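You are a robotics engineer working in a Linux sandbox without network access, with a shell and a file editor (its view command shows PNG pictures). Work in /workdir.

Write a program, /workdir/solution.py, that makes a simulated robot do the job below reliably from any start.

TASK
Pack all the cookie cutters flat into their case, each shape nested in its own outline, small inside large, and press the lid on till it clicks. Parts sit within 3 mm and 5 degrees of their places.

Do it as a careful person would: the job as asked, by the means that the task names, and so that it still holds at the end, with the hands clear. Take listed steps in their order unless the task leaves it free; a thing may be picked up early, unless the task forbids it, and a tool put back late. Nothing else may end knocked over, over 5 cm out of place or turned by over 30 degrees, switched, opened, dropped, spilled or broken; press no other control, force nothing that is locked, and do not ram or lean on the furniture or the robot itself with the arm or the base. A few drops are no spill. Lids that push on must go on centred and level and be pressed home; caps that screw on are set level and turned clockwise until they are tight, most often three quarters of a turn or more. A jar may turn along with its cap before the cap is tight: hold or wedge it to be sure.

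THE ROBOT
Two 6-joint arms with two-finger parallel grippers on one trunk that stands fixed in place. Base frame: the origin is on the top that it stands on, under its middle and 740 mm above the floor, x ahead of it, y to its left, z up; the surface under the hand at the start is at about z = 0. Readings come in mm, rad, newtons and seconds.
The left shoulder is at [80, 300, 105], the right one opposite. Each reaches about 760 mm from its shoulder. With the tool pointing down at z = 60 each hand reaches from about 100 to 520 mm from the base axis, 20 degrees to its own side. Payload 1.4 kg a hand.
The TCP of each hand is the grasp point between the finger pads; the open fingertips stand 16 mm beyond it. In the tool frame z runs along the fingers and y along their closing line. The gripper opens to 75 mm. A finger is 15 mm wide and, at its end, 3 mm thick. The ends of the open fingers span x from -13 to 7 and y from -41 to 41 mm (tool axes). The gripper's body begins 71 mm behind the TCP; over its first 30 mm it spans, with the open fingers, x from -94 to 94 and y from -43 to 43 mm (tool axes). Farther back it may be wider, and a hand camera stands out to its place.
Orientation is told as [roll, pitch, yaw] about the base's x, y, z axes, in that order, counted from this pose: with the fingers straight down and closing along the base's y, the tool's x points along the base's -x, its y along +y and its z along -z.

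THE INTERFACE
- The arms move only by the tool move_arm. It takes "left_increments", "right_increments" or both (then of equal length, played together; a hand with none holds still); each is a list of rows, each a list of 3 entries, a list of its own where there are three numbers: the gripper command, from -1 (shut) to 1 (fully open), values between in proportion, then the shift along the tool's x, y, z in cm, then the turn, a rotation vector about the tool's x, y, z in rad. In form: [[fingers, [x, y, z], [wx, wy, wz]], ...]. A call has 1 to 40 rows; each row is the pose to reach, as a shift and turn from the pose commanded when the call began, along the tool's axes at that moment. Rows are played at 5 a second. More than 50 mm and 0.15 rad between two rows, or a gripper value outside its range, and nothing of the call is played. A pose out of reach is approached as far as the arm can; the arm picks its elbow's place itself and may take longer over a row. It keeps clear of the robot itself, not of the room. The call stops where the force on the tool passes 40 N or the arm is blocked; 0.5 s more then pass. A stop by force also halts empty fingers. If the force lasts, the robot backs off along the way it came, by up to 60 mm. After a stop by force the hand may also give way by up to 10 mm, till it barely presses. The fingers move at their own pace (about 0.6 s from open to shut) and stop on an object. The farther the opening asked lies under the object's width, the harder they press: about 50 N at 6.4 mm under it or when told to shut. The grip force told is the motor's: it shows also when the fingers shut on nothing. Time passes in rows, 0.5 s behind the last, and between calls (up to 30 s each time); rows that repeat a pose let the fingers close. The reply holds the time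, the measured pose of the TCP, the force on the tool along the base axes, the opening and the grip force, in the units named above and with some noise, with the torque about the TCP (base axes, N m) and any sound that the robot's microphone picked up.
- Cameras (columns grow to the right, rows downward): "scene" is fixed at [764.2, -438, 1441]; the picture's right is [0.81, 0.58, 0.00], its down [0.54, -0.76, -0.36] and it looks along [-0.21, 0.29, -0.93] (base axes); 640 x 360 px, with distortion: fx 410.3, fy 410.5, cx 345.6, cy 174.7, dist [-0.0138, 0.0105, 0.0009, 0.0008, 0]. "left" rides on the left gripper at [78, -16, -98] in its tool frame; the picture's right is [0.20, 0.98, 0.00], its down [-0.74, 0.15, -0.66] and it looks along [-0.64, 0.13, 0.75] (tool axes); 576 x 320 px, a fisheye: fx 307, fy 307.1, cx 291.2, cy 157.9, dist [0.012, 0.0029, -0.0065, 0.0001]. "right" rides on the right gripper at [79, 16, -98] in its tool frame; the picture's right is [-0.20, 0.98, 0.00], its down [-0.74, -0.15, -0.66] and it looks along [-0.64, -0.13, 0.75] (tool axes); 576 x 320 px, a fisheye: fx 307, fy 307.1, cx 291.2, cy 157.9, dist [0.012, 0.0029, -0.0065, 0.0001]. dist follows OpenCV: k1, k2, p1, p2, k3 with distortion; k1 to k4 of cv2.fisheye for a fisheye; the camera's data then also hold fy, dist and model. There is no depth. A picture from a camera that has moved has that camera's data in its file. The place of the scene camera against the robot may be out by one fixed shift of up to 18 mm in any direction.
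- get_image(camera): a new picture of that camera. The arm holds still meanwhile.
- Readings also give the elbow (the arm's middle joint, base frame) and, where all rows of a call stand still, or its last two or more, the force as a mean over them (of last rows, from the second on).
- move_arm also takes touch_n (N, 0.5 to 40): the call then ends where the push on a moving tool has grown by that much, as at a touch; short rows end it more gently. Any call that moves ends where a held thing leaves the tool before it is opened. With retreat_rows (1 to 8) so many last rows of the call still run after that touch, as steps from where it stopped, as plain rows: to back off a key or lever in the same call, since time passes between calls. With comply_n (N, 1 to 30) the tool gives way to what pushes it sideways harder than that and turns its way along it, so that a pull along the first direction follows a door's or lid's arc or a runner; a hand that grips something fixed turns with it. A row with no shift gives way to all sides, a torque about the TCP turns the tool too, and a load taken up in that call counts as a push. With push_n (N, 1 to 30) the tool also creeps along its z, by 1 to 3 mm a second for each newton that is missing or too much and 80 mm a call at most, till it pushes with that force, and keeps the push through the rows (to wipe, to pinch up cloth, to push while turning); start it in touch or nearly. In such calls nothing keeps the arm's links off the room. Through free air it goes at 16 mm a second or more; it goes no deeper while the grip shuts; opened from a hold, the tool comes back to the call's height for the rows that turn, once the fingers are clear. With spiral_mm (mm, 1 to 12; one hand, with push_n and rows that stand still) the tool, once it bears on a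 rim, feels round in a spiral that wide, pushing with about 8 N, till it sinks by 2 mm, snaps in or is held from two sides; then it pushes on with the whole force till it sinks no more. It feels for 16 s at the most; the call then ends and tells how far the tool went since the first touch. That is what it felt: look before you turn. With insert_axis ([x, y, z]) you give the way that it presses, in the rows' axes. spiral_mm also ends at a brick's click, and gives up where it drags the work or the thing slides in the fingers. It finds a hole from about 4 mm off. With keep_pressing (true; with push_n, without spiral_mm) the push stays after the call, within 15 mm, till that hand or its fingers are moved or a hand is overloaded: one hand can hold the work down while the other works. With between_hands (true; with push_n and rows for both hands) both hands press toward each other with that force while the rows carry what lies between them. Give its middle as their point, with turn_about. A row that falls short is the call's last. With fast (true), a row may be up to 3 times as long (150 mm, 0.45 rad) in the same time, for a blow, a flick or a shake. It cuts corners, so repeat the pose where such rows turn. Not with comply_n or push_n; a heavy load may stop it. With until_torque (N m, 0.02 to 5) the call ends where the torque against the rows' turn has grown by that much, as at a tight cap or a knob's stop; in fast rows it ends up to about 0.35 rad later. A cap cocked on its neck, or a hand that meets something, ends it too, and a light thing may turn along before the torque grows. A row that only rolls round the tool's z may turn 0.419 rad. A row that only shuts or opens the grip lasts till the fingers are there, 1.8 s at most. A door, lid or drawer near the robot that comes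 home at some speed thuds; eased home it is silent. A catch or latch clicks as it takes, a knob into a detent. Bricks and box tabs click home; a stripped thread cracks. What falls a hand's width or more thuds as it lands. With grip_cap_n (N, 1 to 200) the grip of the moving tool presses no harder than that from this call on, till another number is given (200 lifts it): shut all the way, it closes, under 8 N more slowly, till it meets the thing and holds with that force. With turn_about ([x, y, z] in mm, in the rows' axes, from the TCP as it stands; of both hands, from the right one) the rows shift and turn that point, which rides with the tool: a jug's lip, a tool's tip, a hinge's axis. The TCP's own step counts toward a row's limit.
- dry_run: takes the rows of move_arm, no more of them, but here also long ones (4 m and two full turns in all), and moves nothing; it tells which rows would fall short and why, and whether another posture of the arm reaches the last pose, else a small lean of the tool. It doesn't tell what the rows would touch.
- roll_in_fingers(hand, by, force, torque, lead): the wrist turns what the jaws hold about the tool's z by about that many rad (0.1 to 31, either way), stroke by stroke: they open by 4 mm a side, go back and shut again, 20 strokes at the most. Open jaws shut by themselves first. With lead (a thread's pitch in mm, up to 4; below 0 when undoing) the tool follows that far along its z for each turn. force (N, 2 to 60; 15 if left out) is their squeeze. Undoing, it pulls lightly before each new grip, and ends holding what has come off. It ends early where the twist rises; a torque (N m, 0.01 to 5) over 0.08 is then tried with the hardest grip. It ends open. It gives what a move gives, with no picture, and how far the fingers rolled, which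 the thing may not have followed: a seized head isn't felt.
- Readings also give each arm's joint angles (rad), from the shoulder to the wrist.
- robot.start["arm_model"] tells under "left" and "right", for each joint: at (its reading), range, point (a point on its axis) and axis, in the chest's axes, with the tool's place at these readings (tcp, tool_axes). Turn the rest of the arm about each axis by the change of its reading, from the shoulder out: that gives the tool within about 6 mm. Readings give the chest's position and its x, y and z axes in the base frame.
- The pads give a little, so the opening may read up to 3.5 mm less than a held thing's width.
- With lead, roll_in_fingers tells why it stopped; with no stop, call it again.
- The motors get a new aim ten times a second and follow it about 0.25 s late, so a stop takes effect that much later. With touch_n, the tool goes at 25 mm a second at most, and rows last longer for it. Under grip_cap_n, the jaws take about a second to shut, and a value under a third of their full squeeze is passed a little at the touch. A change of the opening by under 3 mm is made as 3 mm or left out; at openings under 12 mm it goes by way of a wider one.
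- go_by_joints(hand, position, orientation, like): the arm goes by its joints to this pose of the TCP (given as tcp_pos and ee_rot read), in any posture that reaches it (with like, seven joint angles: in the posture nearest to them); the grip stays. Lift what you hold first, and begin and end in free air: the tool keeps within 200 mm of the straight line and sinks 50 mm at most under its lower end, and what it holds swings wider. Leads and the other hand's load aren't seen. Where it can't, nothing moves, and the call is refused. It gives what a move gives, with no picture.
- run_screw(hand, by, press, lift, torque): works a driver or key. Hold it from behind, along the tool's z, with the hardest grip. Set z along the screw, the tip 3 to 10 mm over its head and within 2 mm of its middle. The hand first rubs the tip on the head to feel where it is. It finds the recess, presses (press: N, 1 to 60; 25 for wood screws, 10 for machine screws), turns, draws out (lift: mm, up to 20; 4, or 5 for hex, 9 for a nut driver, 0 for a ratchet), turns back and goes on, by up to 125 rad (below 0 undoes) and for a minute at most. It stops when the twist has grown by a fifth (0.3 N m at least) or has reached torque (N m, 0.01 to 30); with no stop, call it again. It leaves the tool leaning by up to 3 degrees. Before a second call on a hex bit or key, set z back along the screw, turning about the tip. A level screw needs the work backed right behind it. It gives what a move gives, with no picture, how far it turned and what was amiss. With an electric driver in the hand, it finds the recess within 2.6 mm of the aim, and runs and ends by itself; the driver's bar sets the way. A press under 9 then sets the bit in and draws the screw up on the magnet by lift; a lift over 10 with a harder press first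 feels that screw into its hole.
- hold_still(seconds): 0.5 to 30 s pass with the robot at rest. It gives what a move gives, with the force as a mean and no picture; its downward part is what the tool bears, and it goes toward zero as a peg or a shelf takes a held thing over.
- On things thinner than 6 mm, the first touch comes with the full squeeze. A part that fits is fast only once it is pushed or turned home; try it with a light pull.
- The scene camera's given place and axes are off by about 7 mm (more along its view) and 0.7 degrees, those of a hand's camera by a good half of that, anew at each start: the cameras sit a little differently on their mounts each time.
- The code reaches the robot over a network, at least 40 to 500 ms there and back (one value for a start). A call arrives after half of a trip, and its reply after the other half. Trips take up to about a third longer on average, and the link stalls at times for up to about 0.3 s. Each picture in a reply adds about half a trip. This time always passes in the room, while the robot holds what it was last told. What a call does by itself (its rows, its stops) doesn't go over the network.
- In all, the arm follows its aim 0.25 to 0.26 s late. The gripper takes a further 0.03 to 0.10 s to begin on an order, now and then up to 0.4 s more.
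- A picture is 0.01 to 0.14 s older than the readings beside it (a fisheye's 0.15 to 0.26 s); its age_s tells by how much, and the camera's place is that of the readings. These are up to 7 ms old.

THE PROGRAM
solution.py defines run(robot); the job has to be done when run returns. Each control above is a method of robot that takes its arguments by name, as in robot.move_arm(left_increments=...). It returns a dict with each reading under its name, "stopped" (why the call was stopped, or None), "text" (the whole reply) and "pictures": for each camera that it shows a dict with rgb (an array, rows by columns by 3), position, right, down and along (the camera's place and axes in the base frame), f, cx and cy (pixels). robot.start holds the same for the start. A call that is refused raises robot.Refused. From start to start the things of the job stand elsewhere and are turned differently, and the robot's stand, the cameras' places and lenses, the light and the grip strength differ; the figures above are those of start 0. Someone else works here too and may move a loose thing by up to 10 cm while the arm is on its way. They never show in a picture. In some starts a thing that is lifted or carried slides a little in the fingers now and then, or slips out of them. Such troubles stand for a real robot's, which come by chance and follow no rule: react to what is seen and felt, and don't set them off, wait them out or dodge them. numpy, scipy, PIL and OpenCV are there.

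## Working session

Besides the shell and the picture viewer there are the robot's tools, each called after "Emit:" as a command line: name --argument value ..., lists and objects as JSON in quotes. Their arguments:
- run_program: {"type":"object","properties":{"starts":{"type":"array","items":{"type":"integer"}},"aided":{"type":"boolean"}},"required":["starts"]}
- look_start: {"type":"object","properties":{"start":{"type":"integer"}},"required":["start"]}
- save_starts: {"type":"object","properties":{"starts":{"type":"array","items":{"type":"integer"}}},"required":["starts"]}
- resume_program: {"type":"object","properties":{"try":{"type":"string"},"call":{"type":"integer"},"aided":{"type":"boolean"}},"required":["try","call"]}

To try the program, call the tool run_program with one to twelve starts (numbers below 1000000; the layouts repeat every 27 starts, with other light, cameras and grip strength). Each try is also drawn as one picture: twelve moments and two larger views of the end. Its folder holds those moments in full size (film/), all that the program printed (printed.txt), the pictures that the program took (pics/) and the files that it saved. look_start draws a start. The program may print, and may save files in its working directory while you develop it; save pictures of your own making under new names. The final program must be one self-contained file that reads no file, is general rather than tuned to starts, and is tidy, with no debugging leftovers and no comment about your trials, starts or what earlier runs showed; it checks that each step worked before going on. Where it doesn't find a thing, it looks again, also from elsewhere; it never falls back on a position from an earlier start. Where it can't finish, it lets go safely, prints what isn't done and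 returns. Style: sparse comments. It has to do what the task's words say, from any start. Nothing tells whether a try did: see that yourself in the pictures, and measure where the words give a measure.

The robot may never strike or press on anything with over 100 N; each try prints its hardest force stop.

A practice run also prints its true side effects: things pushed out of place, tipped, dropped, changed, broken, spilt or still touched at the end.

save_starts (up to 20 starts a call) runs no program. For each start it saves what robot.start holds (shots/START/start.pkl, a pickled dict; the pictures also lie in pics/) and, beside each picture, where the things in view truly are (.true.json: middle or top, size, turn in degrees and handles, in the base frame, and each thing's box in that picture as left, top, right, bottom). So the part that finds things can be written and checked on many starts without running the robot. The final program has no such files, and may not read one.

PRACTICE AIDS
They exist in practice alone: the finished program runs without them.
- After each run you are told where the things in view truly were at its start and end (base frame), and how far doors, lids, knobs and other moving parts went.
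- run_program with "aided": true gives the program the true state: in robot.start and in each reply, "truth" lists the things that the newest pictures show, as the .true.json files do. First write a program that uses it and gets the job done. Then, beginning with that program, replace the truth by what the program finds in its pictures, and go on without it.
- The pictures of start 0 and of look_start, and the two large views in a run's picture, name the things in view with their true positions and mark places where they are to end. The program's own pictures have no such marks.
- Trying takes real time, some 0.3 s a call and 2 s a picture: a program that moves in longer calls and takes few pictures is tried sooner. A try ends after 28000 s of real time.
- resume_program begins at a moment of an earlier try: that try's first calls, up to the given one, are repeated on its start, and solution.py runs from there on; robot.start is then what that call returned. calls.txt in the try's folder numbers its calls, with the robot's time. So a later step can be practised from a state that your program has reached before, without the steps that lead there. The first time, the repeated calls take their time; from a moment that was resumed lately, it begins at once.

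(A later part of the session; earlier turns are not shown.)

```bash
cd /workdir; python3 - <<'E'
import cv2,numpy as np
d='runs/077_start432/pics/'
ims=[]
for n in ['116','127','140','143','157','188']:
    im=cv2.imread(d+n+'_right.png'); im=cv2.resize(im,None,fx=1.3,fy=1.3); cv2.putText(im,n,(4,22),0,.8,(0,255,255),2); ims.append(im)
cv2.imwrite('pics/s432b.png',np.vstack([np.hstack(ims[k:k+2]) for k in range(0,6,2)]))
E
sed -n 88,106p runs/077_start432/calls.txt; cat runs/077_start432/pics/143_right.json; cat src/15_log.py; cat src/30_view.py
```

```text
88 99.8 s get_image
89 99.9 s get_image
90 100.9 s dry_run
91 103.0 s move_arm
92 103.8 s go_by_joints
93 103.9 s get_image
94 104.3 s dry_run
95 108.3 s move_arm
96 109.1 s go_by_joints
97 109.1 s get_image
98 112.2 s move_arm
99 112.2 s get_image
100 114.2 s move_arm
101 117.2 s move_arm
102 119.7 s move_arm
103 120.5 s go_by_joints
104 120.5 s get_image
105 121.4 s dry_run
106 125.2 s move_arm
{"position": [453.7, -90.4, 77.2], "right": [0.4574, 0.8879, 0.0496], "down": [0.3018, -0.2074, 0.9306], "along": [0.8365, -0.4107, -0.3628], "f": 307.0, "cx": 291.2, "cy": 157.9, "fy": 307.1, "dist": [0.012, 0.0029, -0.0065, 0.0001], "model": "fisheye", "age_s": 0.194}np.set_printoptions(precision=1, suppress=True, linewidth=200)  #D
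LINES = []  #D
def log(*a, quiet=False): LINES.append(' '.join(f'{x:.2f}' if isinstance(x, (float, np.floating)) else str(x) for x in a))  #D
# ---------------------------------------------------------------- pictures

BLUR, PALM_ROW = 1.15, 270


class View:
    """A picture with its camera. Poses of things are told in the camera's frame."""

    def __init__(self, picture):
        self.rgb = np.asarray(picture['rgb'], np.float32)
        self.size = np.array(self.rgb.shape[1::-1])
        self.focal = np.array([picture['f'], picture.get('fy', picture['f'])])
        self.centre = np.array([picture['cx'], picture['cy']])
        self.dist = np.r_[picture.get('dist', []), np.zeros(5)]
        self.fisheye = picture.get('model') == 'fisheye'
        u, _, vt = np.linalg.svd(np.array([picture[k] for k in ('right', 'down', 'along')]).T)
        self.told = pose(picture['position'])
        self.told[:3, :3] = u @ vt
        self.blocked = np.zeros(self.rgb.shape[:2], np.float32)
        self.mount, self.slot = np.eye(4), 0.

    def pixel(self, X):
        k = self.dist
        if self.fisheye:
            r = norm(X[..., :2]) + 1e-9
            a = np.arctan2(r, X[..., 2])
            s = np.minimum(a * a, 2.)
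            a = a * (1 + s * (k[0] + s * (k[1] + s * (k[2] + s * k[3]))))
            return X[..., :2] * (a / r)[..., None] * self.focal + self.centre
        x, y = X[..., 0] / X[..., 2], X[..., 1] / X[..., 2]
        s = x * x + y * y
        g = 1 + s * (k[0] + s * (k[1] + s * k[4]))
        return np.stack([x * g + 2 * k[2] * x * y + k[3] * (s + 2 * x * x),
                         y * g + 2 * k[3] * x * y + k[2] * (s + 2 * y * y)], -1) * self.focal + self.centre

    def ray(self, uv):
        m = (np.asarray(uv, float) - self.centre) / self.focal
        for _ in range(6):
            r = norm(m)[..., None] + 1e-9
            X = np.concatenate([m * np.sin(r) / r, np.cos(r)] if self.fisheye else [m, r * 0 + 1], -1)
            m = m + (uv - self.pixel(X)) / self.focal
        return unit(X)

    def on_plane(self, camera, uv, z):
        d = self.ray(uv) @ camera[:3, :3].T
        return camera[:3, 3] + d * (z - camera[2, 3]) / np.minimum(d[..., 2:], -1e-3)

    def inside(self, uv, margin=0):
        return ((uv > margin) & (uv < self.size - 1 - margin)).all(-1)

    def paint(self, solids, corner=(0, 0), size=None, zoom=1):
        """Mask of convex solids, each given by its corners."""
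        mask = np.zeros(np.array(self.size if size is None else size)[::-1] * zoom, np.uint8)
        for uv in ((self.pixel(np.asarray(solids)) - corner + .5) * zoom - .5) * 16:
            cv2.fillConvexPoly(mask, cv2.convexHull(uv.round().astype(np.int32)), 1, cv2.LINE_8, 4)
        return mask

    def samples(self, body, T, others=()):
        """The body's edge samples in open view: numbers, pixels and outward normals."""
        i, out = body.visible(inv(T)[:3, 3])
        X = apply(T, body.points[i])
        uv = self.pixel(X)
        n = unit(self.pixel(X + .1 * body.tangent[i] @ T[:3, :3].T) - uv)[:, ::-1] * [1, -1]
        out = out @ T[:3, :3].T
        n *= np.sign(dot(self.pixel(X + .1 * out) - uv, n))[:, None]
        ok = self.inside(uv, 4)
        between_fingers = (np.abs(apply(self.mount, X)[:, 1]) < self.slot) & (uv[:, 1] < PALM_ROW)
        ok[ok] = between_fingers[ok] | (self.blocked[tuple(uv[ok, ::-1].round().astype(int).T)] == 0)
        for other, place in others:
            back = inv(place)
            for side in (-1.3, 1.3):
                ok[ok] = ~other.hides(back[:3, 3], apply(back, (X + side * out)[ok]), .99)
        return i[ok], uv[ok], n[ok]

    def edges(self, body, T, reach, others=(), glossy=False):
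        """Seeks each sample's edge along its normal, up to reach pixels away."""
        i, uv, n = self.samples(body, T, others)
        if len(i) < 8:
            return i[:0], uv[:0], n[:0], len(i)
        band = body.width[i] > 0
        side = apply(T, body.points[i] + body.face[i] * body.width[i, None] / 2)
        half = np.where(band, np.maximum(np.abs(dot(self.pixel(side) - uv, n)), .9), 0)
        shifts = np.arange(-reach - .5, reach + .51, .5)
        steps = np.arange(-reach - 7, reach + 7.01, .5)
        line = uv[:, None] + steps[:, None] * n[:, None]
        across = (n[:, ::-1] * [1, -1])[:, None]
        profile = sum(cv2.remap(self.rgb, (line + k * across).astype(np.float32), None, cv2.INTER_CUBIC,
                                borderMode=cv2.BORDER_REPLICATE) for k in (-1, 0, 1)) / 3
        slope = np.gradient(profile, .5, axis=1)
        x = (steps - shifts[:, None]).astype(np.float32)
        outer, inner = (np.exp(-.5 * ((x - h[:, None, None].astype(np.float32)) / BLUR) ** 2) @ slope / 2
                        for h in (half, -half))
        overlap = np.exp(-(np.maximum(half, .9) / BLUR) ** 2)[:, None]
        power = dot(outer, outer)
        both = (power + dot(inner, inner) - 2 * overlap * dot(outer, inner)) / (1 - overlap ** 2)
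        power = np.where(band[:, None], both, power)
        gate = ramp(-dot(outer, body.hue[i][:, None]) / np.sqrt(power + 1), 0, .33)
        if band.any():
            middle = profile[band, 13:-13]
            bright = likeness(middle, body.colour) * middle.max(-1)
            gate[band] = (bright / np.maximum(bright.max(1, keepdims=True), 50)) ** 3
            if glossy:
                pale, k = profile[band].min(-1), np.arange(13, len(steps) - 13)
                aside = np.minimum(2 * half[band] + 4, 13).astype(int)[:, None]
                glare = pale[:, k] - np.maximum(*(np.take_along_axis(pale, k + way * aside, 1) for way in (-1, 1)))
                gate[band] = np.maximum(gate[band], .8 * ramp(glare, 15, 45) * ramp(pale[:, k], 90, 140))
                if body.colour == 'white':  # it may be darker than what lies behind it
                    gate = np.maximum(gate, .6)
        peak = (power[:, 1:-1] >= power[:, :-2]) & (power[:, 1:-1] > power[:, 2:])
        score = peak * (np.sqrt(power) * gate * np.exp(-.5 * (shifts / reach) ** 2))[:, 1:-1]
        j, k = score.argmax(1) + 1, np.arange(len(i))
        a, b, c = power[k, j - 1], power[k, j], power[k, j + 1]
        shift = shifts[j] + np.clip(.25 * (a - c) / (a - 2 * b + c - 1e-6), -.5, .5)
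        ok = score.max(1) > 6
        return i[ok], (uv + shift[:, None] * n)[ok], n[ok], len(i)

    def fit(self, body, T, spread, reaches=(6, 4, 3, 2, 2), others=()):
        """Fits the body's pose to its edges, starting from T, which is good to spread in its own axes."""
        fit = self.fit_edges(body, T, spread, reaches, others, False)
        if fit.share < .85 and body.width.any():
            glossy = self.fit_edges(body, T, spread, reaches, others, True)
            return glossy if glossy.share > fit.share + .04 else fit
        return fit

    def fit_edges(self, body, T, spread, reaches, others, glossy):
        start, prior = T, np.diag(1 / np.array(spread, float) ** 2)
        for reach in reaches:
            i, uv, n, count = self.edges(body, T, reach, others, glossy)
            if len(i) < 8:
                return Fit(start, 0., 0, prior)
            P = body.points[i]
            for _ in range(3):
                miss = dot(self.pixel(apply(T, P)) - uv, n)
                G = (dot(self.pixel(apply(T, P + .01 * np.eye(3)[:, None])) - uv, n) - miss).T / .01
                J = np.c_[G, np.cross(P, G)]
                weight = 1 / ((reach / 5) ** 2 + miss ** 2) / 2
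                H = (J.T * weight) @ J + prior
                d = -np.linalg.solve(H, J.T @ (weight * miss) + prior @ twist(inv(start) @ T))
                T = T @ pose(d[:3], d[3:])
        good = int((np.abs(miss) < .7).sum())
        return Fit(T, good / count, good, H)

    def slide(self, body, T, reach, others=()):
        """T swung about the camera to where the body's outline meets most edges."""
        i, uv, n = self.samples(body, T, others)
        keep = (body.width[i] == 0) | (dot(inv(T)[:3, 3] - body.points[i], body.face[i]) < 0)
        i, uv, n = i[keep], uv[keep], n[keep]
        span = np.arange(-reach, reach + 1, 2.)
        grid = np.stack(np.meshgrid(span, span), -1).reshape(-1, 2)
        score = np.zeros(len(grid))
        for hue in np.unique(body.hue[i], axis=0):
            k = (body.hue[i] == hue).all(1)
            plane = cv2.GaussianBlur(self.rgb @ -hue.astype(np.float32), (0, 0), 2)
            slope = np.dstack(np.gradient(plane)[::-1]) * (1 - self.blocked[..., None])
            seen = cv2.remap(slope, (uv[k][:, None] + grid).astype(np.float32), None, cv2.INTER_LINEAR)
            score += np.clip(dot(seen, n[k][:, None]), -8, 8).sum(0)
        middle = uv.mean(0) if len(uv) else self.centre
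        return pose(turn=np.cross(self.ray(middle), self.ray(middle + grid[score.argmax()]))) @ T

    def guess_cutters(self, camera, level, shapes, near, radius, foot, covers):
        """Shapes and poses whose silhouettes match the level's colour around a point, the best first."""
        scale, half = 1.5, 48
        span = np.arange(-radius // scale - half, radius // scale + half + 1) * scale
        grid = near + np.stack(np.meshgrid(span, span), -1)
        X = apply(inv(camera), np.dstack([grid, grid[..., 0] * 0 + foot + HEIGHT]))
        uv = self.pixel(X).astype(np.float32)
        shown = self.inside(uv) & (cv2.remap(self.blocked, uv, None, cv2.INTER_NEAREST) == 0) & ~covers(grid)
        ink = (likeness(cv2.remap(self.rgb, uv, None, cv2.INTER_LINEAR), COLOURS[level]) * shown).astype(np.float32)
        balance = np.float32(1.5 * ink - .5 * shown)
        aside = norm(grid - near)[half:-half, half:-half] / radius
        shrink, middle = HEIGHT / (camera[2, 3] - foot), near
        for _ in range(2):
            guesses = []
            for shape in shapes:
                for yaw in np.arange(0, 2 * PI / SYMMETRY[shape] - .01, PI / 12):
                    top = grown(outline_of(shape, level), -1) @ flat(0, 0, yaw)[:2, :2].T
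                    rings = [top + s * shrink * (camera[:2, 3] - middle - top) for s in np.linspace(0, 1, 14)]
                    rings = [np.int32((ring / scale + half) * 16) for ring in rings]
                    mask = cv2.polylines(np.zeros((2 * half + 1,) * 2, np.uint8), rings, True, 1, 2, shift=4)
                    halo = np.float32(cv2.dilate(mask, np.ones((11, 11), np.uint8)) - mask)
                    score = (cv2.matchTemplate(balance, np.float32(mask), cv2.TM_CCORR)
                             - cv2.matchTemplate(ink, halo, cv2.TM_CCORR)) / mask.sum() - .15 * aside
                    at = grid[half:-half, half:-half].reshape(-1, 2)[score.argmax()]
                    guesses.append((score.max(), shape, flat(*at, yaw, foot)))
            guesses.sort(key=lambda guess: -guess[0])
            middle = guesses[0][2][:2, 3]
        return [guess[1:] for guess in guesses if guess[0] > max(.1, guesses[0][0] - .25)]

    def guess_leaning(self, camera, level, shapes, near, radius, foot):
        """The same for a cutter that leans on something or lies on its side, going by its patch of colour."""
        ink, clear = np.uint8(likeness(self.rgb, COLOURS[level]) > .4), np.uint8(self.blocked == 0)
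        _, labels, stats, middles = cv2.connectedComponentsWithStats(cv2.dilate(ink, None))
        aside = norm(self.on_plane(camera, middles, foot + HEIGHT)[:, :2] - near) + 1e4 / stats[:, 4]
        aside[0] = radius + 30
        if not aside.argmin():
            return []
        patch, middle, guesses = ink * (labels == aside.argmin()), middles[aside.argmin()], []
        turns = np.vstack([circle(.3, 6), circle(.6, 12), circle(.9, 14), circle(PI / 2, 24)])
        for shape, turn in itertools.product(shapes, turns):
            P = grown(outline_of(shape, level), -1)
            walls = np.stack([np.c_[np.roll(P, k, 0), np.full(len(P), z)] for k in (0, 1) for z in (0, HEIGHT)], 1)
            for yaw in np.arange(0, 2 * PI / SYMMETRY[shape] - .01, PI / 10):
                T = pose(turn=np.r_[turn, 0]) @ flat(0, 0, yaw, -HEIGHT / 2)
                z, at = foot - apply(T, walls)[..., 2].min(), middle
                for _ in range(2):
                    place = pose(self.on_plane(camera, at, z)) @ T
                    mask = cv2.dilate(self.paint(apply(inv(camera) @ place, walls)), None) & clear
                    sums = cv2.moments(mask)
                    at = at + middle - np.array([sums['m10'], sums['m01']]) / max(sums['m00'], 1)
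                guesses.append((np.count_nonzero(mask & patch) / np.count_nonzero(mask | patch), shape, place))
        return [guess[1:] for guess in sorted(guesses, key=lambda guess: -guess[0])]


class Fit:
    def __init__(self, place, share, count, information):
        self.place, self.share, self.count, self.information = place, share, count, information

    def good(self, share=.55, count=30):
        return self.share >= share and self.count >= count


def best_fit(fits, count=30):
    return max(fits, key=lambda fit: fit.share * (fit.count > count))
```

View /workdir/pics/s432b.png

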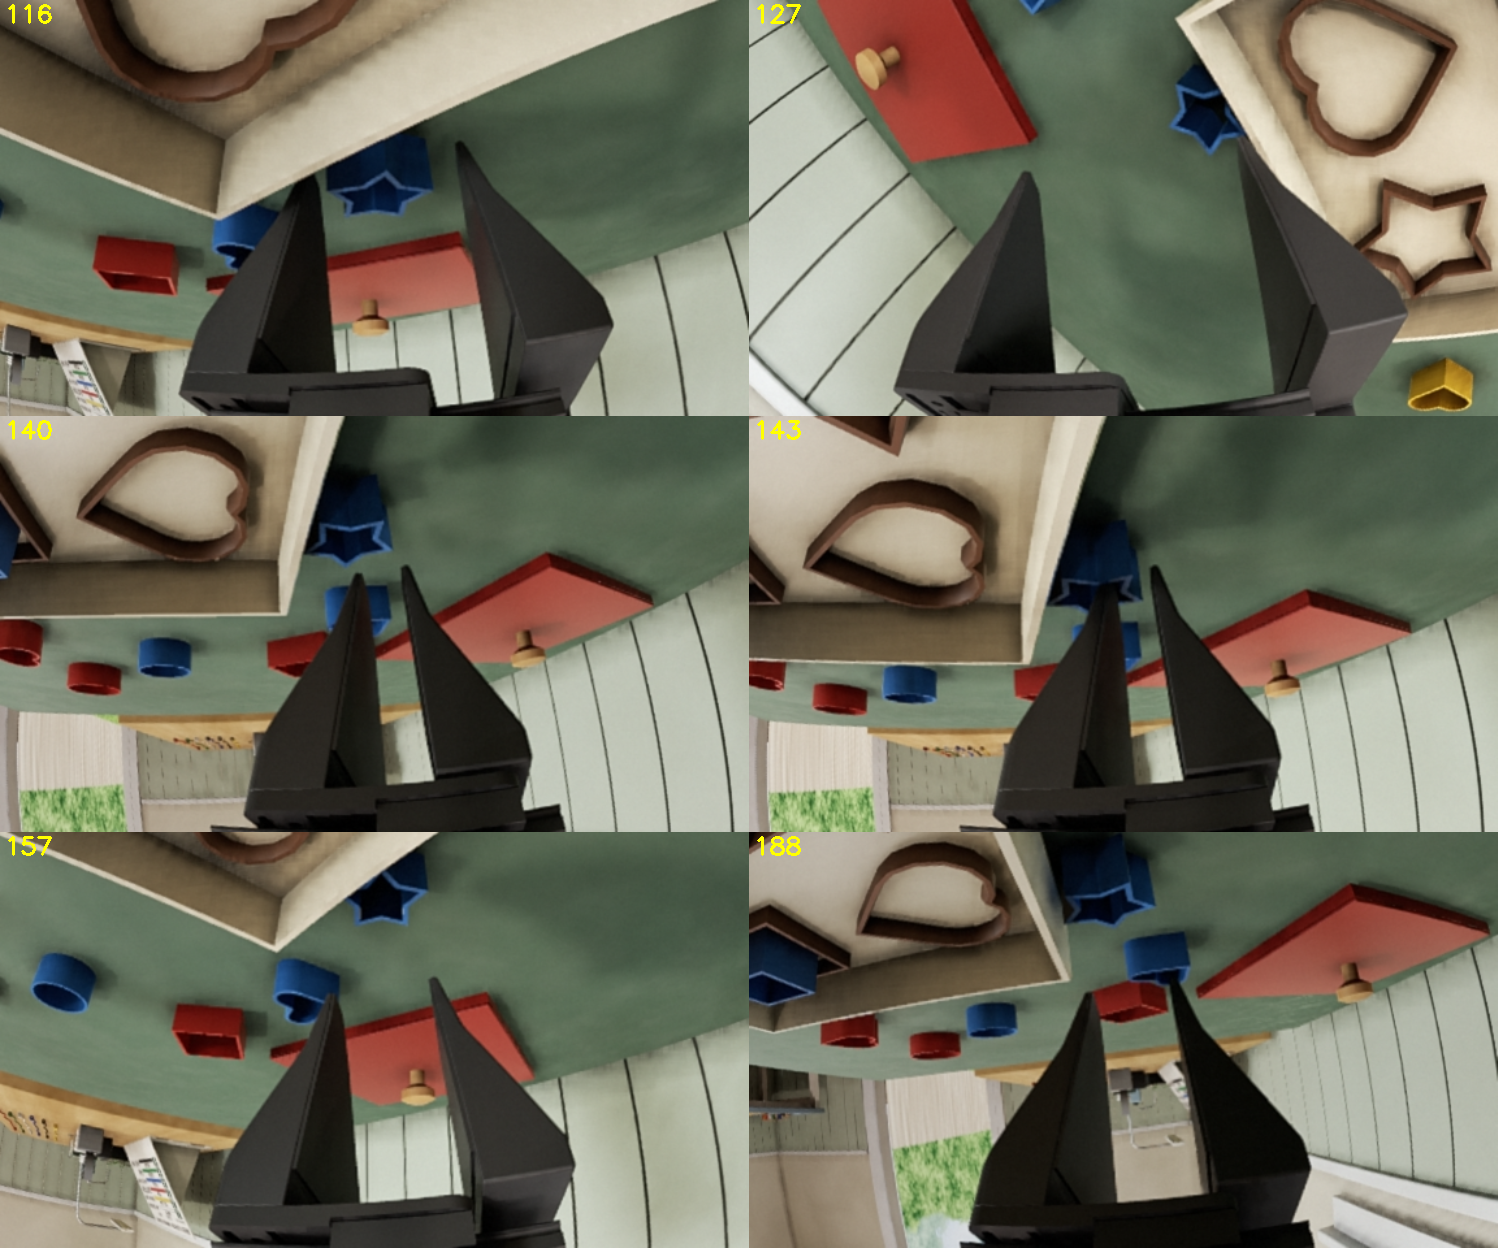

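```bash
cd /workdir; sed -n 1,330p src/62_plan.py
```

```text
# ---------------------------------------------------------------- what stands where

POLE = np.array([[15 - .28 * z, 0, z, 42 if z < 50 else 31] for z in range(0, 900, 20)])
PAD = pose((-2, 0, 12))
GRIP_HEIGHT = 14.


def hand_pose(x, y, z, yaw, tilt, roll=0.):
    """The tool with the middle of its pads at x, y, z, its fingers leaning toward the yaw."""
    return flat(x, y, yaw, z) @ pose(turn=(0, -tilt, 0)) @ flat(0, 0, roll) @ DOWN @ inv(PAD)


@functools.lru_cache(None)
def spans(shape, level):
    """Where the pads can go on a cutter's outside, closing along y, and the width there."""
    P = dense(outline_of(shape, level), 40)
    middle, first, count = {'star': (0, 0, 10), 'heart': (-2.64, PI / 4, 4),
                            'round': (0, 0, 24), 'square': (0, 0, 4)}[shape]
    found = []
    for yaw in first + np.arange(count) * 2 * PI / count:
        T = flat(0, middle, yaw)
        x, y = ((P - T[:2, 3]) @ T[:2, :2]).T
        y = y[np.abs(x) < 7.5]
        found.append((T @ flat(0, (y.max() + y.min()) / 2), y.max() - y.min()))
    return found


@functools.lru_cache(None)
def bites(shape, level):
    """Where the pads can go on one wall, closing along x from its outside in, and its thickness under them."""
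    P, found = outline_of(shape, level), []
    edges, inward = np.roll(P, -1, 0) - P, grown(P, -1) - P
    long = norm(edges) > 22
    for at, way in zip(np.r_[P, (P + edges / 2)[long]], np.r_[inward, edges[long, ::-1] * [-1, 1]]):
        T = flat(*at, np.arctan2(way[1], way[0]))
        x, y = ((np.r_[dense(P, 40), dense(grown(P, -WALL), 40)] - at) @ T[:2, :2]).T
        x = x[(np.abs(y) < 6.6) & (x < 15)]
        if np.ptp(x) < 6.5:
            found.append((T @ flat(x.min(), 0), np.ptp(x)))
    return found


@functools.lru_cache(None)
def hand_points(side, width):
    """Points on the hand in the tool's frame, each with the room that it wants."""
    rows = []
    for z in (16, 11, 6, 0, -7, -15, -26, -38, -50, -64):
        back, front, thick = (np.interp(-z, -FINGER[:, 0], FINGER[:, k]) for k in (1, 2, 3))
        rows += [(x, way * (width / 2 + y), z, 2.5 + max(-z, 0) / 16)
                 for x in np.linspace(back, front, 3 + (z < -20) * 2) for y in (0, thick + .8) for way in (-1, 1)]
    rows += [(x, y, z, 6) for x in np.linspace(-94, 15, 7) for y in np.linspace(-43, 43, 5) for z in (-71, -101)
             if abs(y) > 40 or x in (-94, 15)]
    aside = 17.5 if side == 'right' else -17.5
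    return np.array(rows + [(86, aside, -107, 23), (55, aside / 2, -115, 18), (-44, 0, -130, 45), (-44, 0, -166, 45)])


class Grip:
    """A way to take a thing: its pose in the tool's frame before and after the fingers shut.

    The tool comes down at an offset, back, from the first of these. For a far cutter,
    foot is the place on its wall that the lower fingertip then creeps up to.
    """

    def __init__(self, cost, before, width, opening, after=None, back=np.eye(4), foot=None):
        self.cost, self.width, self.opening, self.back, self.foot = cost, width, min(opening, 75.), back, foot
        self.open, self.shut = before, before if after is None else after


def best_first(grips):
    return sorted((grip for grip in grips if grip.cost < np.inf), key=lambda grip: grip.cost)[:30]


class Cutter:
    """A cutter; its shape is known once a hand's camera has seen it."""

    def __init__(self, level, place, shape=None):
        self.level, self.place, self.shape, self.faulty = level, place, shape, False

    @property
    def body(self):
        return cutter_body(self.shape, self.level)

    @property
    def outline(self):
        return outline_of(self.shape, self.level)

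    @property
    def radius(self):
        return norm(self.outline).max() if self.shape else 39 - 4.5 * self.level

    @property
    def on_side(self):
        return tilt_of(self.place) > 1

    def swap_ends(self):
        self.place = self.place @ pose(HEIGHT * UP, (0, PI, 0))

    def __str__(self):
        return f'{SIZES[self.level]} {self.shape or COLOURS[self.level]} cutter'


class Lid:
    shape, radius = 'lid', LID_HALF * 2 ** .5
    outline = dense(square(LID_HALF), 8)

    def __init__(self, place):
        self.place, self.body = place, lid_body()

    def __str__(self):
        return 'lid'


class Table:
    """The things on the table. Packed cutters are told in the case's frame, from the innermost on."""

    def __init__(self, arms):
        self.case = self.lid = self.top = self.overhang = None
        self.loose, self.nests = [], {shape: [] for shape in POCKETS}
        self.shifts, self.trust, self.empty_spots = [], {'case': .35, 'lid': .35}, []
        distance = np.min([norm(GRID - arm.chain.base[:2]) for arm in arms], 0)
        self.in_reach = (distance < 850) & (GRID[..., 0] > -90)
        self.bare, self.open_air = np.zeros((2, *GRID.shape[:2]), bool)
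        for arm in arms:
            self.open_air[cell(apply(arm.tool(), hand_points(arm.side, 75)[:, :3])[:, :2])] = True
            self.open_air[cell(arm.chain.base[:2] + square(45))] = True

    def shift(self):
        """How far the scene camera stands off its told place, as the working arm sees it."""
        return np.median(self.shifts, axis=0) if self.shifts else np.zeros(2)

    def shift_by(self, step):
        self.shifts = [self.shift() + step]
        self.lid = None if self.lid is None else flat(*step) @ self.lid
        for cutter in self.loose + self.empty_spots:
            cutter.place, cutter.shape = flat(*step) @ cutter.place, None

    def refine_shift(self, miss):
        before = self.shift()
        self.shifts.append(before + miss)
        self.lid = None if self.lid is None else flat(*self.shift() - before) @ self.lid

    def covers(self, xy, margin=0.):
        covered = np.zeros(xy.shape[:-1], bool)
        for place, half in ((self.lid, LID_HALF), (self.case, CASE_HALF)):
            if place is not None:
                covered |= in_square(xy, place, half + margin)
        return covered

    def update(self, view, balls):
        """Takes in a scene picture; what the robot's balls hide in it stays as it was."""
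        top = self.top = TopView(view, flat(*self.shift()) @ view.told, balls)
        outside = cv2.distanceTransform(np.uint8(~convex(top.top | self.open_air)), cv2.DIST_L2, 3) * CELL
        self.overhang = outside * np.where(top.shown, 1, .6)
        for name, (place, share) in (('lid', top.lid), ('case', top.case)):
            known = getattr(self, name)
            if share > self.trust[name]:
                self.trust[name] = min(share, .68)
                if known is None:
                    setattr(self, name, place)
                elif norm((place - known)[:2, 3]) > 35:
                    log('scene moves', name, share, place[:2, 3], known[:2, 3])  #D
                    turn = wrap(yaw_of(place) - yaw_of(known), PI / 2)
                    setattr(self, name, flat(*place[:2, 3], yaw_of(known) + turn))
        if self.shifts:
            self.bare = np.where(top.hidden, self.bare, top.bare)
            self.list_cutters(top.cutters(self.covers(GRID, 12) | ~self.in_reach))

    def list_cutters(self, spots):
        empty, kept = morph(self.top.bare, cv2.MORPH_ERODE, 30) & ~self.top.hidden, []
        for cutter in self.loose:
            at = cutter.place[:2, 3]
            same = [spot for spot in spots if spot[0] == cutter.level and norm(spot[1] - at) < 36]
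            if same and not cutter.shape:
                cutter.place = flat(*same[0][1])
            spots = [spot for spot in spots if all(spot is not other for other in same)]
            if same or not empty[cell(at)]:
                kept.append(cutter)
        kept += [Cutter(level, flat(*xy)) for level, xy in spots
                 if not any(c.level == level and norm(c.place[:2, 3] - xy) < 25 for c in self.empty_spots)]
        self.loose = [cutter for cutter in kept if self.missing(cutter.level)]

    def add(self, thing, place):
        thing.place = place
        if thing.shape == 'lid':
            self.lid = place
        else:
            self.loose.append(thing)

    def remove(self, thing):
        if thing.shape == 'lid':
            self.lid = None
        else:
            self.loose = [cutter for cutter in self.loose if cutter is not thing]

    def missing(self, level):
        """The shapes of that size that are still to be packed."""
        return [shape for shape, nest in self.nests.items()
                if (level < 3 or shape == 'round') and all(cutter.level != level for cutter in nest)]

    def due(self, cutter):
        """Whether all the smaller ones of its shape are well packed."""
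        return not (any(cutter.shape in self.missing(level) for level in range(cutter.level + 1, 4))
                    or any(inner.faulty for inner in self.nests[cutter.shape]))

    def unpack(self, shape):
        """Counts the outermost cutter of a nest as loose again."""
        cutter = self.nests[shape].pop()
        cutter.faulty = False
        self.add(cutter, self.case @ cutter.place)
        return cutter

    def seat(self, shape, turns=0):
        return flat(*POCKETS[shape], turns * 2 * PI / SYMMETRY[shape], CASE_FLOOR)

    def under(self, cutter, place):
        """The cutter and what it surrounds at that place."""
        inside = [c for c in self.loose if c.level > cutter.level and norm((c.place - place)[:2, 3]) < 8]
        in_pocket = norm((place - self.case @ self.seat(cutter.shape))[:2, 3]) < 8
        return [cutter] + inside + [cutter.shape] * int(in_pocket)

    def room(self, X, skip=()):
        """How far points stay from the table and from the things on it."""
        z = X[:, 2]
        discs = [(*c.place[:2, 3], c.radius, c.place[2, 3] + HEIGHT) for c in self.loose if c not in skip]
        discs += [(*(self.case @ nest[-1].place)[:2, 3], nest[-1].radius, CASE_FLOOR + HEIGHT)
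                  for shape, nest in self.nests.items() if nest and shape not in skip]
        room = z + 1000 * ('table' in skip)
        if 'case' not in skip:
            out = np.abs(apply(inv(self.case), X)[:, :2]).max(1) - CASE_HALF
            walls, floor = np.maximum(np.abs(out + 1.5) - 1.5, z - CASE_RIM), np.maximum(out, z - CASE_RIDGE + 2)
            room = np.min([room, walls, floor], 0)
        if self.lid is not None and 'lid' not in skip:
            out = np.abs(apply(inv(self.lid), X)[:, :2]).max(1) - LID_HALF
            room = np.minimum(room, np.maximum(out, z - self.lid[2, 3] - LID_TOP))
            if 'knob' not in skip:
                discs.append((*self.lid[:2, 3], KNOB_RADIUS, self.lid[2, 3] + KNOB_TOP))
        if discs:
            x, y, radius, top = np.array(discs).T
            room = np.minimum(room, np.maximum(np.hypot(X[:, :1] - x, X[:, 1:2] - y) - radius, X[:, 2:] - top).min(1))
        return room


class Planner:
    """Rates poses of the working arm and finds ways between them."""

    def __init__(self, arm, idle, table):
        self.arm, self.idle, self.table = arm, idle, table
        self.shunned = []
        self.carry()

    def carry(self, thing=None, grasp=np.eye(4)):
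        """Plans with a thing in the fingers. A lid travels higher, since its corner drops far if it slides."""
        outline = np.zeros((0, 2)) if thing is None else thing.outline
        self.load = np.c_[apply(grasp, np.c_[outline, outline[:, 0] * 0]), outline[:, 0] * 0 + 5]
        self.with_lid = isinstance(thing, Lid)
        self.travel_height = 74. if self.with_lid else 52.

    def polar(self, xy):
        d = xy - self.arm.chain.base[:2]
        return np.arctan2(d[1], d[0]), norm(d)

    def points(self, T, width):
        P = np.vstack([hand_points(self.arm.side, round(width)), self.load])
        return apply(T, P[:, :3]), P[:, 3]

    def foot_room(self, X):
        """How far points stay from the working arm's foot."""
        off = X - self.arm.chain.base * [1, 1, 0]
        column = np.maximum(norm(off[:, :2]) - 45, X[:, 2] - 150)
        return np.minimum(column, np.maximum((np.abs(off[:, :2]) - [36, 100]).max(1), X[:, 2] - 20))

    def tall_room(self, X):
        """How far points stay from the pole and the other arm, also on their way up."""
        idle = self.idle.balls(self.idle.q) + [0, 0, 0, 14]
        tall = np.vstack([POLE, idle, idle[::2] - [0, 0, 45, 0]])
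        tall = tall[norm(tall[:, :3] - X[0]) < 480]
        return (norm(X[:, None] - tall[:, :3]) - tall[:, 3]).min(1, initial=200)

    def clear_of_robot(self, q, X, want):
        """How far the arm, with these points of its hand, stays from the rest of the robot."""
        P = np.vstack([np.c_[X, want][want > 4], self.arm.balls(q).reshape(7, 7, 4)[:, 2:4].reshape(-1, 4)])
        return min((self.tall_room(P[:, :3]) - P[:, 3]).min(), (self.foot_room(X) - want).min())

    def clearance(self, q):
        return self.clear_of_robot(q, *self.points(self.arm.tool(q), 75))

    def rate(self, T, width, skip=(), least=.04):
        """The cost of a pose of the tool: infinite where it is out of reach or the hand would touch something."""
        margin = self.arm.margin(T)
        if margin < least:
            return np.inf
        q, (X, want) = self.arm.angles(T), self.points(T, width)
        hand = slice(len(X) - len(self.load))
        room, clear = (self.table.room(X[hand], skip) - want[hand]).min(), self.clear_of_robot(q, X, want)
        if min(room, clear) < 0:
            return np.inf
        stretch = ramp(FOREARM_BEND - q[2], -.7, -.2)
        failures = sum(norm(T[:3, 3] - S[:3, 3]) < 25 and gap(T, S)[1] < .35 for S in self.shunned)
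        return (2 * ramp(-margin, -.25, 0) ** 2 + 3 * stretch ** 2 + 2 / (1 + room) + 4 * ramp(-clear, -32, 0) ** 2
                + self.overhang(X) / 20 + 2 * failures)

    def rate_fine(self, T, width, skip):
        """The cost of a pose for fine work, which a stretched elbow spoils."""
        return self.rate(T, width, skip) + np.interp(self.arm.angles(T)[2], (.6, .9, 1.4), (9, 3, 0))

    def rate_in_view(self, T, width, skip):
        """The cost of a pose at which the camera has to see what stands between the fingers."""
        cost, sight_line = self.rate(T, width, skip), apply(T, np.linspace(self.arm.seat[:3, 3], PAD[:3, 3], 24)[:17])
        return cost + 6 * (cost < np.inf and self.table.room(sight_line, skip).min() < 2)

    def overhang(self, X):
        """How far points stand out beyond the table's edge, where there may be a wall."""
        return self.table.overhang[cell(X[:, :2])].max()

    def lifted(self, q, rise):
        """Straight up. A stretched elbow stays as it is, and the hand leans a little instead."""
        chain, goal = self.arm.chain, raised(self.arm.tool(q), rise)
        if q[2] > FOREARM_BEND + .9:
            up = self.arm.angles(goal)
            if chain.margin(up) > .03:
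                return up
        up = q.copy()
        for _ in range(2):
            miss = (inv(self.arm.tool(up)) @ goal)[:3, 3]
            up[[1, 3]] += np.linalg.lstsq(chain.jacobian(up)[:3, [1, 3]], miss, rcond=None)[0]
            up[3] = min(up[3], chain.high[3] - .02)
        return up

    def lowest(self, q):
        X, want = self.points(self.arm.tool(q), self.arm.width)
```

```bash
cd /workdir; sed -n 330,560p src/62_plan.py
```

```text
        X, want = self.points(self.arm.tool(q), self.arm.width)
        return (X[:, 2] - np.maximum(want - 6, 0)).min()

    def climb(self, q):
        rise = self.travel_height - self.lowest(q)
        return [q] + [self.lifted(q, h) for h in np.linspace(0, rise, int(rise / 12) + 2)[1:]] if rise > 2 else [q]

    def escapes(self, q):
        """Ways up to the travel height: straight, or else after a step away from the robot's own parts."""
        yield self.climb(q)[1:]
        for distance in (8, 16, 30):
            steps = [self.arm.angles(flat(*xy) @ self.arm.tool(q)) for xy in circle(distance, 8)]
            steps.sort(key=self.clearance, reverse=True)
            yield from (self.climb(step) for step in steps[:5] if self.arm.chain.margin(step) > 0)

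    def across(self, stops):
        """Joint angles that pass through the stops and stay level between them."""
        for a, b in zip(stops, stops[1:]):
            low = self.lowest(a), self.lowest(b)
            for s in np.linspace(0, 1, int(np.abs(b - a).max() / .1) + 2)[1:]:
                q = a + s * (b - a)
                yield self.lifted(q, low[0] + s * (low[1] - low[0]) - self.lowest(q)) if s < 1 else q

    def routes(self, start, goal):
        """Clear ways up, across and down; those that keep over the table come first."""
        up, down, spare = self.climb(start), self.climb(goal)[::-1], []
        allowed = 10 + max(self.overhang(self.points(self.arm.tool(q), 75)[0]) for q in (start, goal))
        least = min(0, self.clearance(up[-1]) - 3, self.clearance(down[0]) - 3)
        for between in itertools.chain([[]], self.detours(up[-1], down[0])):
            path, overhang = [], 0
            for q in self.across([up[-1]] + between + [down[0]]):
                X, want = self.points(self.arm.tool(q), 75)
                path.append(q)
                overhang = max(overhang, self.overhang(X))
                if self.arm.chain.margin(q) < 0 or self.clear_of_robot(q, X, want) < least:
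                    break
            else:
                if overhang < allowed:
                    yield up[1:] + path + down[1:]
                else:
                    spare.append((overhang, up[1:] + path + down[1:]))
        yield from (path for _, path in sorted(spare, key=lambda way: way[0]))

    def detours(self, a, b):
        """Stops for ways that keep nearer to the arm's foot or farther from it. A lid goes edge first, and tilted."""
        base, rolls, tilts = self.arm.chain.base[:2], (0, 1.5, -1.5), (0,)
        if self.with_lid:
            x, y = (self.load[1] - self.load[0])[:2]
            rolls, tilts = wrap(np.arctan2(y, x), PI / 2) + np.array([0, 1, -1]) * PI / 2, (0, .3, .55)
        for tilt, z, radius, roll in itertools.product(tilts, (85, 130, 180, 250), (240, 160, 145, 130, 330), rolls):
            stops = [self.arm.angles(hand_pose(*base + radius * unit_at(q[0]), z, q[0], tilt, roll)) for q in (a, b)]
            if self.arm.chain.margin(stops[0]) > 0 and self.lowest(stops[0]) > self.travel_height - 8:
                yield stops

    def viewpoints(self, target, rolls=(0, .8, -.8, 1.6, -1.6), heights=(70, 105, 150, 200)):
        """Poses from which the camera has a point in open view, the better ones first."""
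        swing, found = self.polar(target[:2])[0], []
        for roll, tilt, z, gaze in itertools.product(rolls, (0, .25, .5, .75, .95, -.3), heights, (.47, .62)):
            T = hand_pose(0, 0, z, swing, tilt, roll)
            eye, ray = apply(T, self.arm.seat[:3, 3]), T[:3, :3] @ [-np.sin(gaze), 0, np.cos(gaze)]
            distance = (target[2] - eye[2]) / ray[2]
            T[:2, 3] += (target - eye - distance * ray)[:2]
            if 0 < distance < 350:
                slant = max(np.arccos(-ray[2]) - .5, 0)
                found.append(((distance / 150) ** 2 + 2 * slant + .4 * abs(roll) + .7 * abs(tilt), T))
        found = [(cost + self.rate(T, 75), T) for cost, T in found]
        return [T for cost, T in sorted(found, key=lambda f: f[0]) if cost < np.inf]

    def picks(self, cutter, place):
        """Grips across a cutter, the best first. Those that do not suit its pocket cost over 50."""
        tilts = np.array([-.6, -.45, -.3, -.15, 0, .15, .3, .42, .54, .64, .72, .79])
        if tilt_of(place) > 1:
            tilts = -np.array([.8, 1, 1.2, 1.4, 1.6])

        def costs(rate, at):
            skip = self.table.under(cutter, at)
            return np.array([[rate(at @ T @ hand_pose(0, 0, GRIP_HEIGHT, 0, tilt), min(width + 14, 75), skip)
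                              for tilt in tilts] for T, width in spans(cutter.shape, cutter.level)])

        pick = costs(self.rate_in_view, place) + 2 * np.abs(tilts)
        put = costs(self.rate_fine, self.table.case @ self.table.seat(cutter.shape))
        put += np.where(np.abs(tilts - .04) < .52, 3 * np.abs(tilts + .1) + (tilts > .5), np.inf)
        kinds = len(put) // SYMMETRY[cutter.shape]
        cost = pick + np.minimum([put[k % kinds::kinds].min(0) for k in range(len(put))], 50)
        found = []
        for k, j in np.argwhere(np.isfinite(cost)):
            T, width = spans(cutter.shape, cutter.level)[k]
            found.append(Grip(cost[k, j], inv(T @ hand_pose(0, 0, GRIP_HEIGHT, 0, tilts[j])), width, width + 16))
        return best_first(found)

    def pinches(self, cutter):
        """Grips on one wall: from above, or for a far cutter with one finger over the other, which tips it up."""
        place, found = raised(cutter.place, max(-cutter.place[2, 3], 0)), []
        swing, lean, skip = self.polar(place[:2, 3])[0], tilt_of(place), self.table.under(cutter, place)
        for (wall, thick), side in itertools.product(bites(cutter.shape, cutter.level), (-1, 1)):
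            for more_upright, tilt in itertools.product(np.arange(0, min(lean, .9) + .15, .3), (0, .3, .5, .7, -.3)):
                turn, opening = more_upright * unit(np.cross(UP, (place @ wall)[2, :3])), 14 + 14 * more_upright
                T, shut = (wall @ pose((thick / 2, 0, GRIP_HEIGHT + 2), w) @ hand_pose(0, 0, 0, side * PI / 2, tilt)
                           for w in (turn, turn * [1, 0, 0]))
                cost = self.rate(place @ T, opening, skip) + thick / 2 - (place @ T)[2, 3] / 10
                cost += 2 * (more_upright + abs(tilt))
                found.append(Grip(cost, inv(T), thick, opening, inv(shut)))
            if abs(wrap(yaw_of(place @ wall) - swing)) > .9 or lean > .3:
                continue
            for tilt, roll in itertools.product(np.arange(.78, 1.26, .04), (0, .25)):
                sin, cos, height = np.sin(tilt), np.cos(tilt), 2.5 + 6 * roll
                depth = (HEIGHT - height) * cos - thick * sin
                opening = (HEIGHT - height) * sin + (thick + 8) * cos + 2.5
                T = pose(turn=(0, -tilt, 0)) @ DOWN @ flat(0, 0, side * (PI / 2 - roll))
                tips = apply(T, [(-1, way * opening / 2, 16) for way in (-1, 1)])
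                foot, T = wall @ pose(height * UP), pose(-tips[tips[:, 2].argmin()]) @ T
                q = self.arm.angles(place @ foot @ T)
                cost = self.rate(raised(place @ foot @ T, 5), opening, skip) + 80 / np.clip(depth, 1, 10)
                cost += 2 * tilt + 6 * roll + abs(q[5] - self.arm.q[5]) / 2 + 200 * max(.62 - q[2], 0)
                shut = wall @ pose((thick / 2, 0, HEIGHT + 16 - depth)) @ DOWN @ flat(0, 0, side * PI / 2)
                back = inv(T) @ pose((-8, 0, 6), (0, .04, 0)) @ T
                found.append(Grip(cost, inv(foot @ T), thick, opening, inv(shut), back, foot))
        return best_first(found)

    def straddles(self, cutter):
        """Grips on both rims of a cutter that lies on its side."""
        top, found = np.arctan2(cutter.place[2, 1], cutter.place[2, 0]), []
        radius = norm(dense(cutter.outline, 8)).min() - 7
        for turn, side, lean, room in itertools.product(np.arange(-4, 5) * .25, (-1, 1), (0, .3, -.3), (30, 18)):
            T, shut = (flat(0, 0, top + turn, HEIGHT / 2) @ pose((radius, 0, 0), (0, angle - PI / 2, 0))
                       @ flat(0, 0, side * PI / 2) @ inv(PAD) for angle in (lean, 0))
            cost = self.rate(cutter.place @ T, HEIGHT + room, [cutter]) + 2 * abs(turn) + 8 * abs(lean) + 40 / room
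            found.append(Grip(cost, inv(T), HEIGHT, HEIGHT + room, inv(shut)))
        return best_first(found)

    def shoves(self, cutter):
        """Pushes toward a freer spot, told like grips: the cutter's old place as the tool has it before and after."""
        at, found = apply(cutter.place, HEIGHT / 2 * UP)[:2], []
        for heading in np.arange(16) * PI / 8:
            way = unit_at(heading)
            lane = np.c_[at + np.outer(np.linspace(0, 60, 5), way), np.zeros(5)]
            rooms = self.table.room(lane, [cutter, 'table']), self.foot_room(lane), self.tall_room(lane)
            room = np.min(rooms, 0) - cutter.radius
            if room[1:].min() < min(room[0], 5) or room[-1] < 15 or self.overhang(lane + 60 * np.r_[way, 0]) > 0:
                continue
            for yaw, tilt, flip in itertools.product(np.arange(8) * PI / 4, (.1, .4, .7), (0, PI)):
                T = hand_pose(*at - (cutter.radius + 12) * way, 12, yaw, tilt, heading - yaw + flip)
                end = flat(*72 * way) @ T
                cost = self.rate(T, 20) + 2 * tilt + 200 / room[-1] + self.polar(lane[-1, :2])[1] / 200
                if cost < np.inf:
                    cost += self.rate(end, 20, [cutter])
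                    found.append(Grip(cost, inv(T) @ cutter.place, 0, 20, inv(end) @ cutter.place))
        return best_first(found)

    def lid_seats(self, tool):
        """The costs of putting the lid on in each of its four turns, with the tool at that pose on the lid."""
        seats = [self.table.case @ flat(0, 0, k * PI / 2, CASE_RIM) @ tool for k in range(4)]
        return np.array([max(self.rate(raised(T, rise), 32) for rise in (-10, 22)) for T in seats])

    def knob_grips(self, place):
        """Grips across the knob, the best first. Those that do not suit the case cost over 50."""
        swing, found = self.polar(place[:2, 3])[0] - yaw_of(place), []
        for roll, tilt in itertools.product(np.arange(-5, 6) * .3, (0, .15, .3, .42, .52, .62, .72, .8)):
            T = hand_pose(0, 0, KNOB_FOOT + 3, swing + roll, tilt) @ pose((0, 0, 8 - 4 * tilt))
            cost = self.rate(place @ T, 60, ['knob'], .07) + 4 * tilt + .3 * abs(roll)
            if cost < np.inf:
                cost += min(self.lid_seats(T).min() / 2, 50) if tilt < .36 else 50
            found.append(Grip(cost, inv(T), 2 * KNOB_RADIUS, 60))
        return best_first(found)

    def knob_pinches(self, place, firm):
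        """Grips that slide in along the fingers, aslant over a far knob. The flatter they are, the less they hold."""
        swing, found = self.polar(place[:2, 3])[0] - yaw_of(place), []
        # cost, lean, roll, offset to the side, depth past the middle, width in the grip
        ways = ([(0, 1.05, .3, 0, 5, 32), (.7, 1.15, .5, 0, 5, 31), (3, 1.2, .65, 0, 5, 28), (5, 1.25, .8, 0, 5, 26),
                 (8, 1.28, .95, 0, 5, 23)] if firm else
                [(0, 1.31, 1.1, 3, 5, 20), (2, 1.32, 1.3, 9, 1, 17), (6, 1.32, 1.3, 9, -3, 16),
                 (12, 1.32, PI / 2, 0, -7, 15), (17, 1.32, PI / 2, 0, -11, 15)])
        for (cost, tilt, roll, aside, depth, width), side, turn in itertools.product(ways, (-1, 1), (0, .12, .24)):
            T = (flat(0, 0, swing - side * turn, KNOB_FOOT + 4) @ pose((0, -side * aside, 0), (0, -tilt, 0))
                 @ DOWN @ flat(0, 0, side * roll, depth - 16))
            opening = np.interp(roll, (.95, PI / 2), (46, 26))
            doubt = pose(np.r_[-4 * (tilt > 1.3) * unit_at(swing), max(-place[2, 3], 0) + 3])
            cost += self.rate(place @ doubt @ T, opening, ['lid'], .025) + turn
            found.append(Grip(cost, inv(T), width, opening, back=pose(-32 * UP)))
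        return best_first(found)

    def slide_room(self, places):
        """The room that the lid keeps as it slides through these places; 0 if it nears a thing or the table's edge."""
        swept = [apply(T, np.c_[Lid.outline, np.zeros(len(Lid.outline))]) for T in places]
        first, room = (self.table.room(X, ['lid', 'table']).min() for X in (swept[0], np.vstack(swept)))
        clear = room > min(first - 2, 14) and self.overhang(np.vstack(swept)) < self.overhang(swept[0]) + 5
        return max(room, 5) * clear

    def lane(self, place, grip):
        """Shifts that slide the pinched lid nearer, if possible straight in at first; or None."""
        base, (swing, reach), found = self.arm.chain.base[:2], self.polar(place[:2, 3]), []
        turns, radii = np.arange(-15, 16) * .06, np.arange(reach - 30, 450, -25)
        for turn, radius, (a, b) in itertools.product(turns, radii, ((1, 2), (2, 1))):
            stops = [(reach + s ** a * (radius - reach), s ** b * turn) for s in np.linspace(0, 1, 15)]
            places = [flat(*base + r * unit_at(swing + angle), yaw_of(place) + angle) for r, angle in stops]
            room = self.slide_room(places)
            if room:
                found.append((60 / room + abs(turn) + 2 * a + max(radius, 490) / 25 + 3 * (radius > 630), places[1:]))
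        for _, places in sorted(found, key=lambda f: f[0]):
            if all(self.rate(raised(T, 3) @ inv(grip.shut), grip.width, ['lid'], 0) < np.inf for T in places):
                return [T @ inv(place) for T in places]
        return None

    def lid_pushes(self, place):
        """Tool poses that push a far lid by a side, toward this arm or into the other's reach; the best first."""
        def distance(place):
            return min(self.polar(place[:2, 3])[1], max(norm(place[:2, 3] - self.idle.chain.base[:2]), 735) + 10)

        def tool(spot, clear):
            swing, reach = self.polar(spot[:2, 3])
            side, tilt = np.sign(np.sin(yaw_of(spot) - swing)), np.interp(reach, (500, 700, 758), (.05, .8, 1.12))
            return (flat(*spot[:2, 3], swing, 5) @ pose((0, -side * (6 + clear), 0), (0, -tilt, 0))
                    @ DOWN @ flat(0, 0, side * PI / 2, -16))

        strokes = []
        for face, lever in itertools.product(np.arange(4) * PI / 2, (-86, -65, -40, 0, 40, 65, 86)):
            spot, places = flat(0, 0, face) @ flat(-LID_HALF, lever), [place]
            for _ in range(9):
                places = places + [places[-1] @ flat(*10 * unit_at(face), -10 * lever / 125 ** 2)]
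                strokes.append((distance(places[-1]) + len(places) / 2, places, spot))
        for left, places, spot in sorted(strokes, key=lambda stroke: stroke[0]):
            if left < distance(place) - 7 and self.slide_room(places):
                poses = [tool(place @ spot, 16)] + [tool(T @ spot, -6) for T in places]
                if all(self.rate(raised(T, 3), 0, ['lid'] * (k > 0), .025) < np.inf for k, T in enumerate(poses)):
                    yield poses, places[-1]
```

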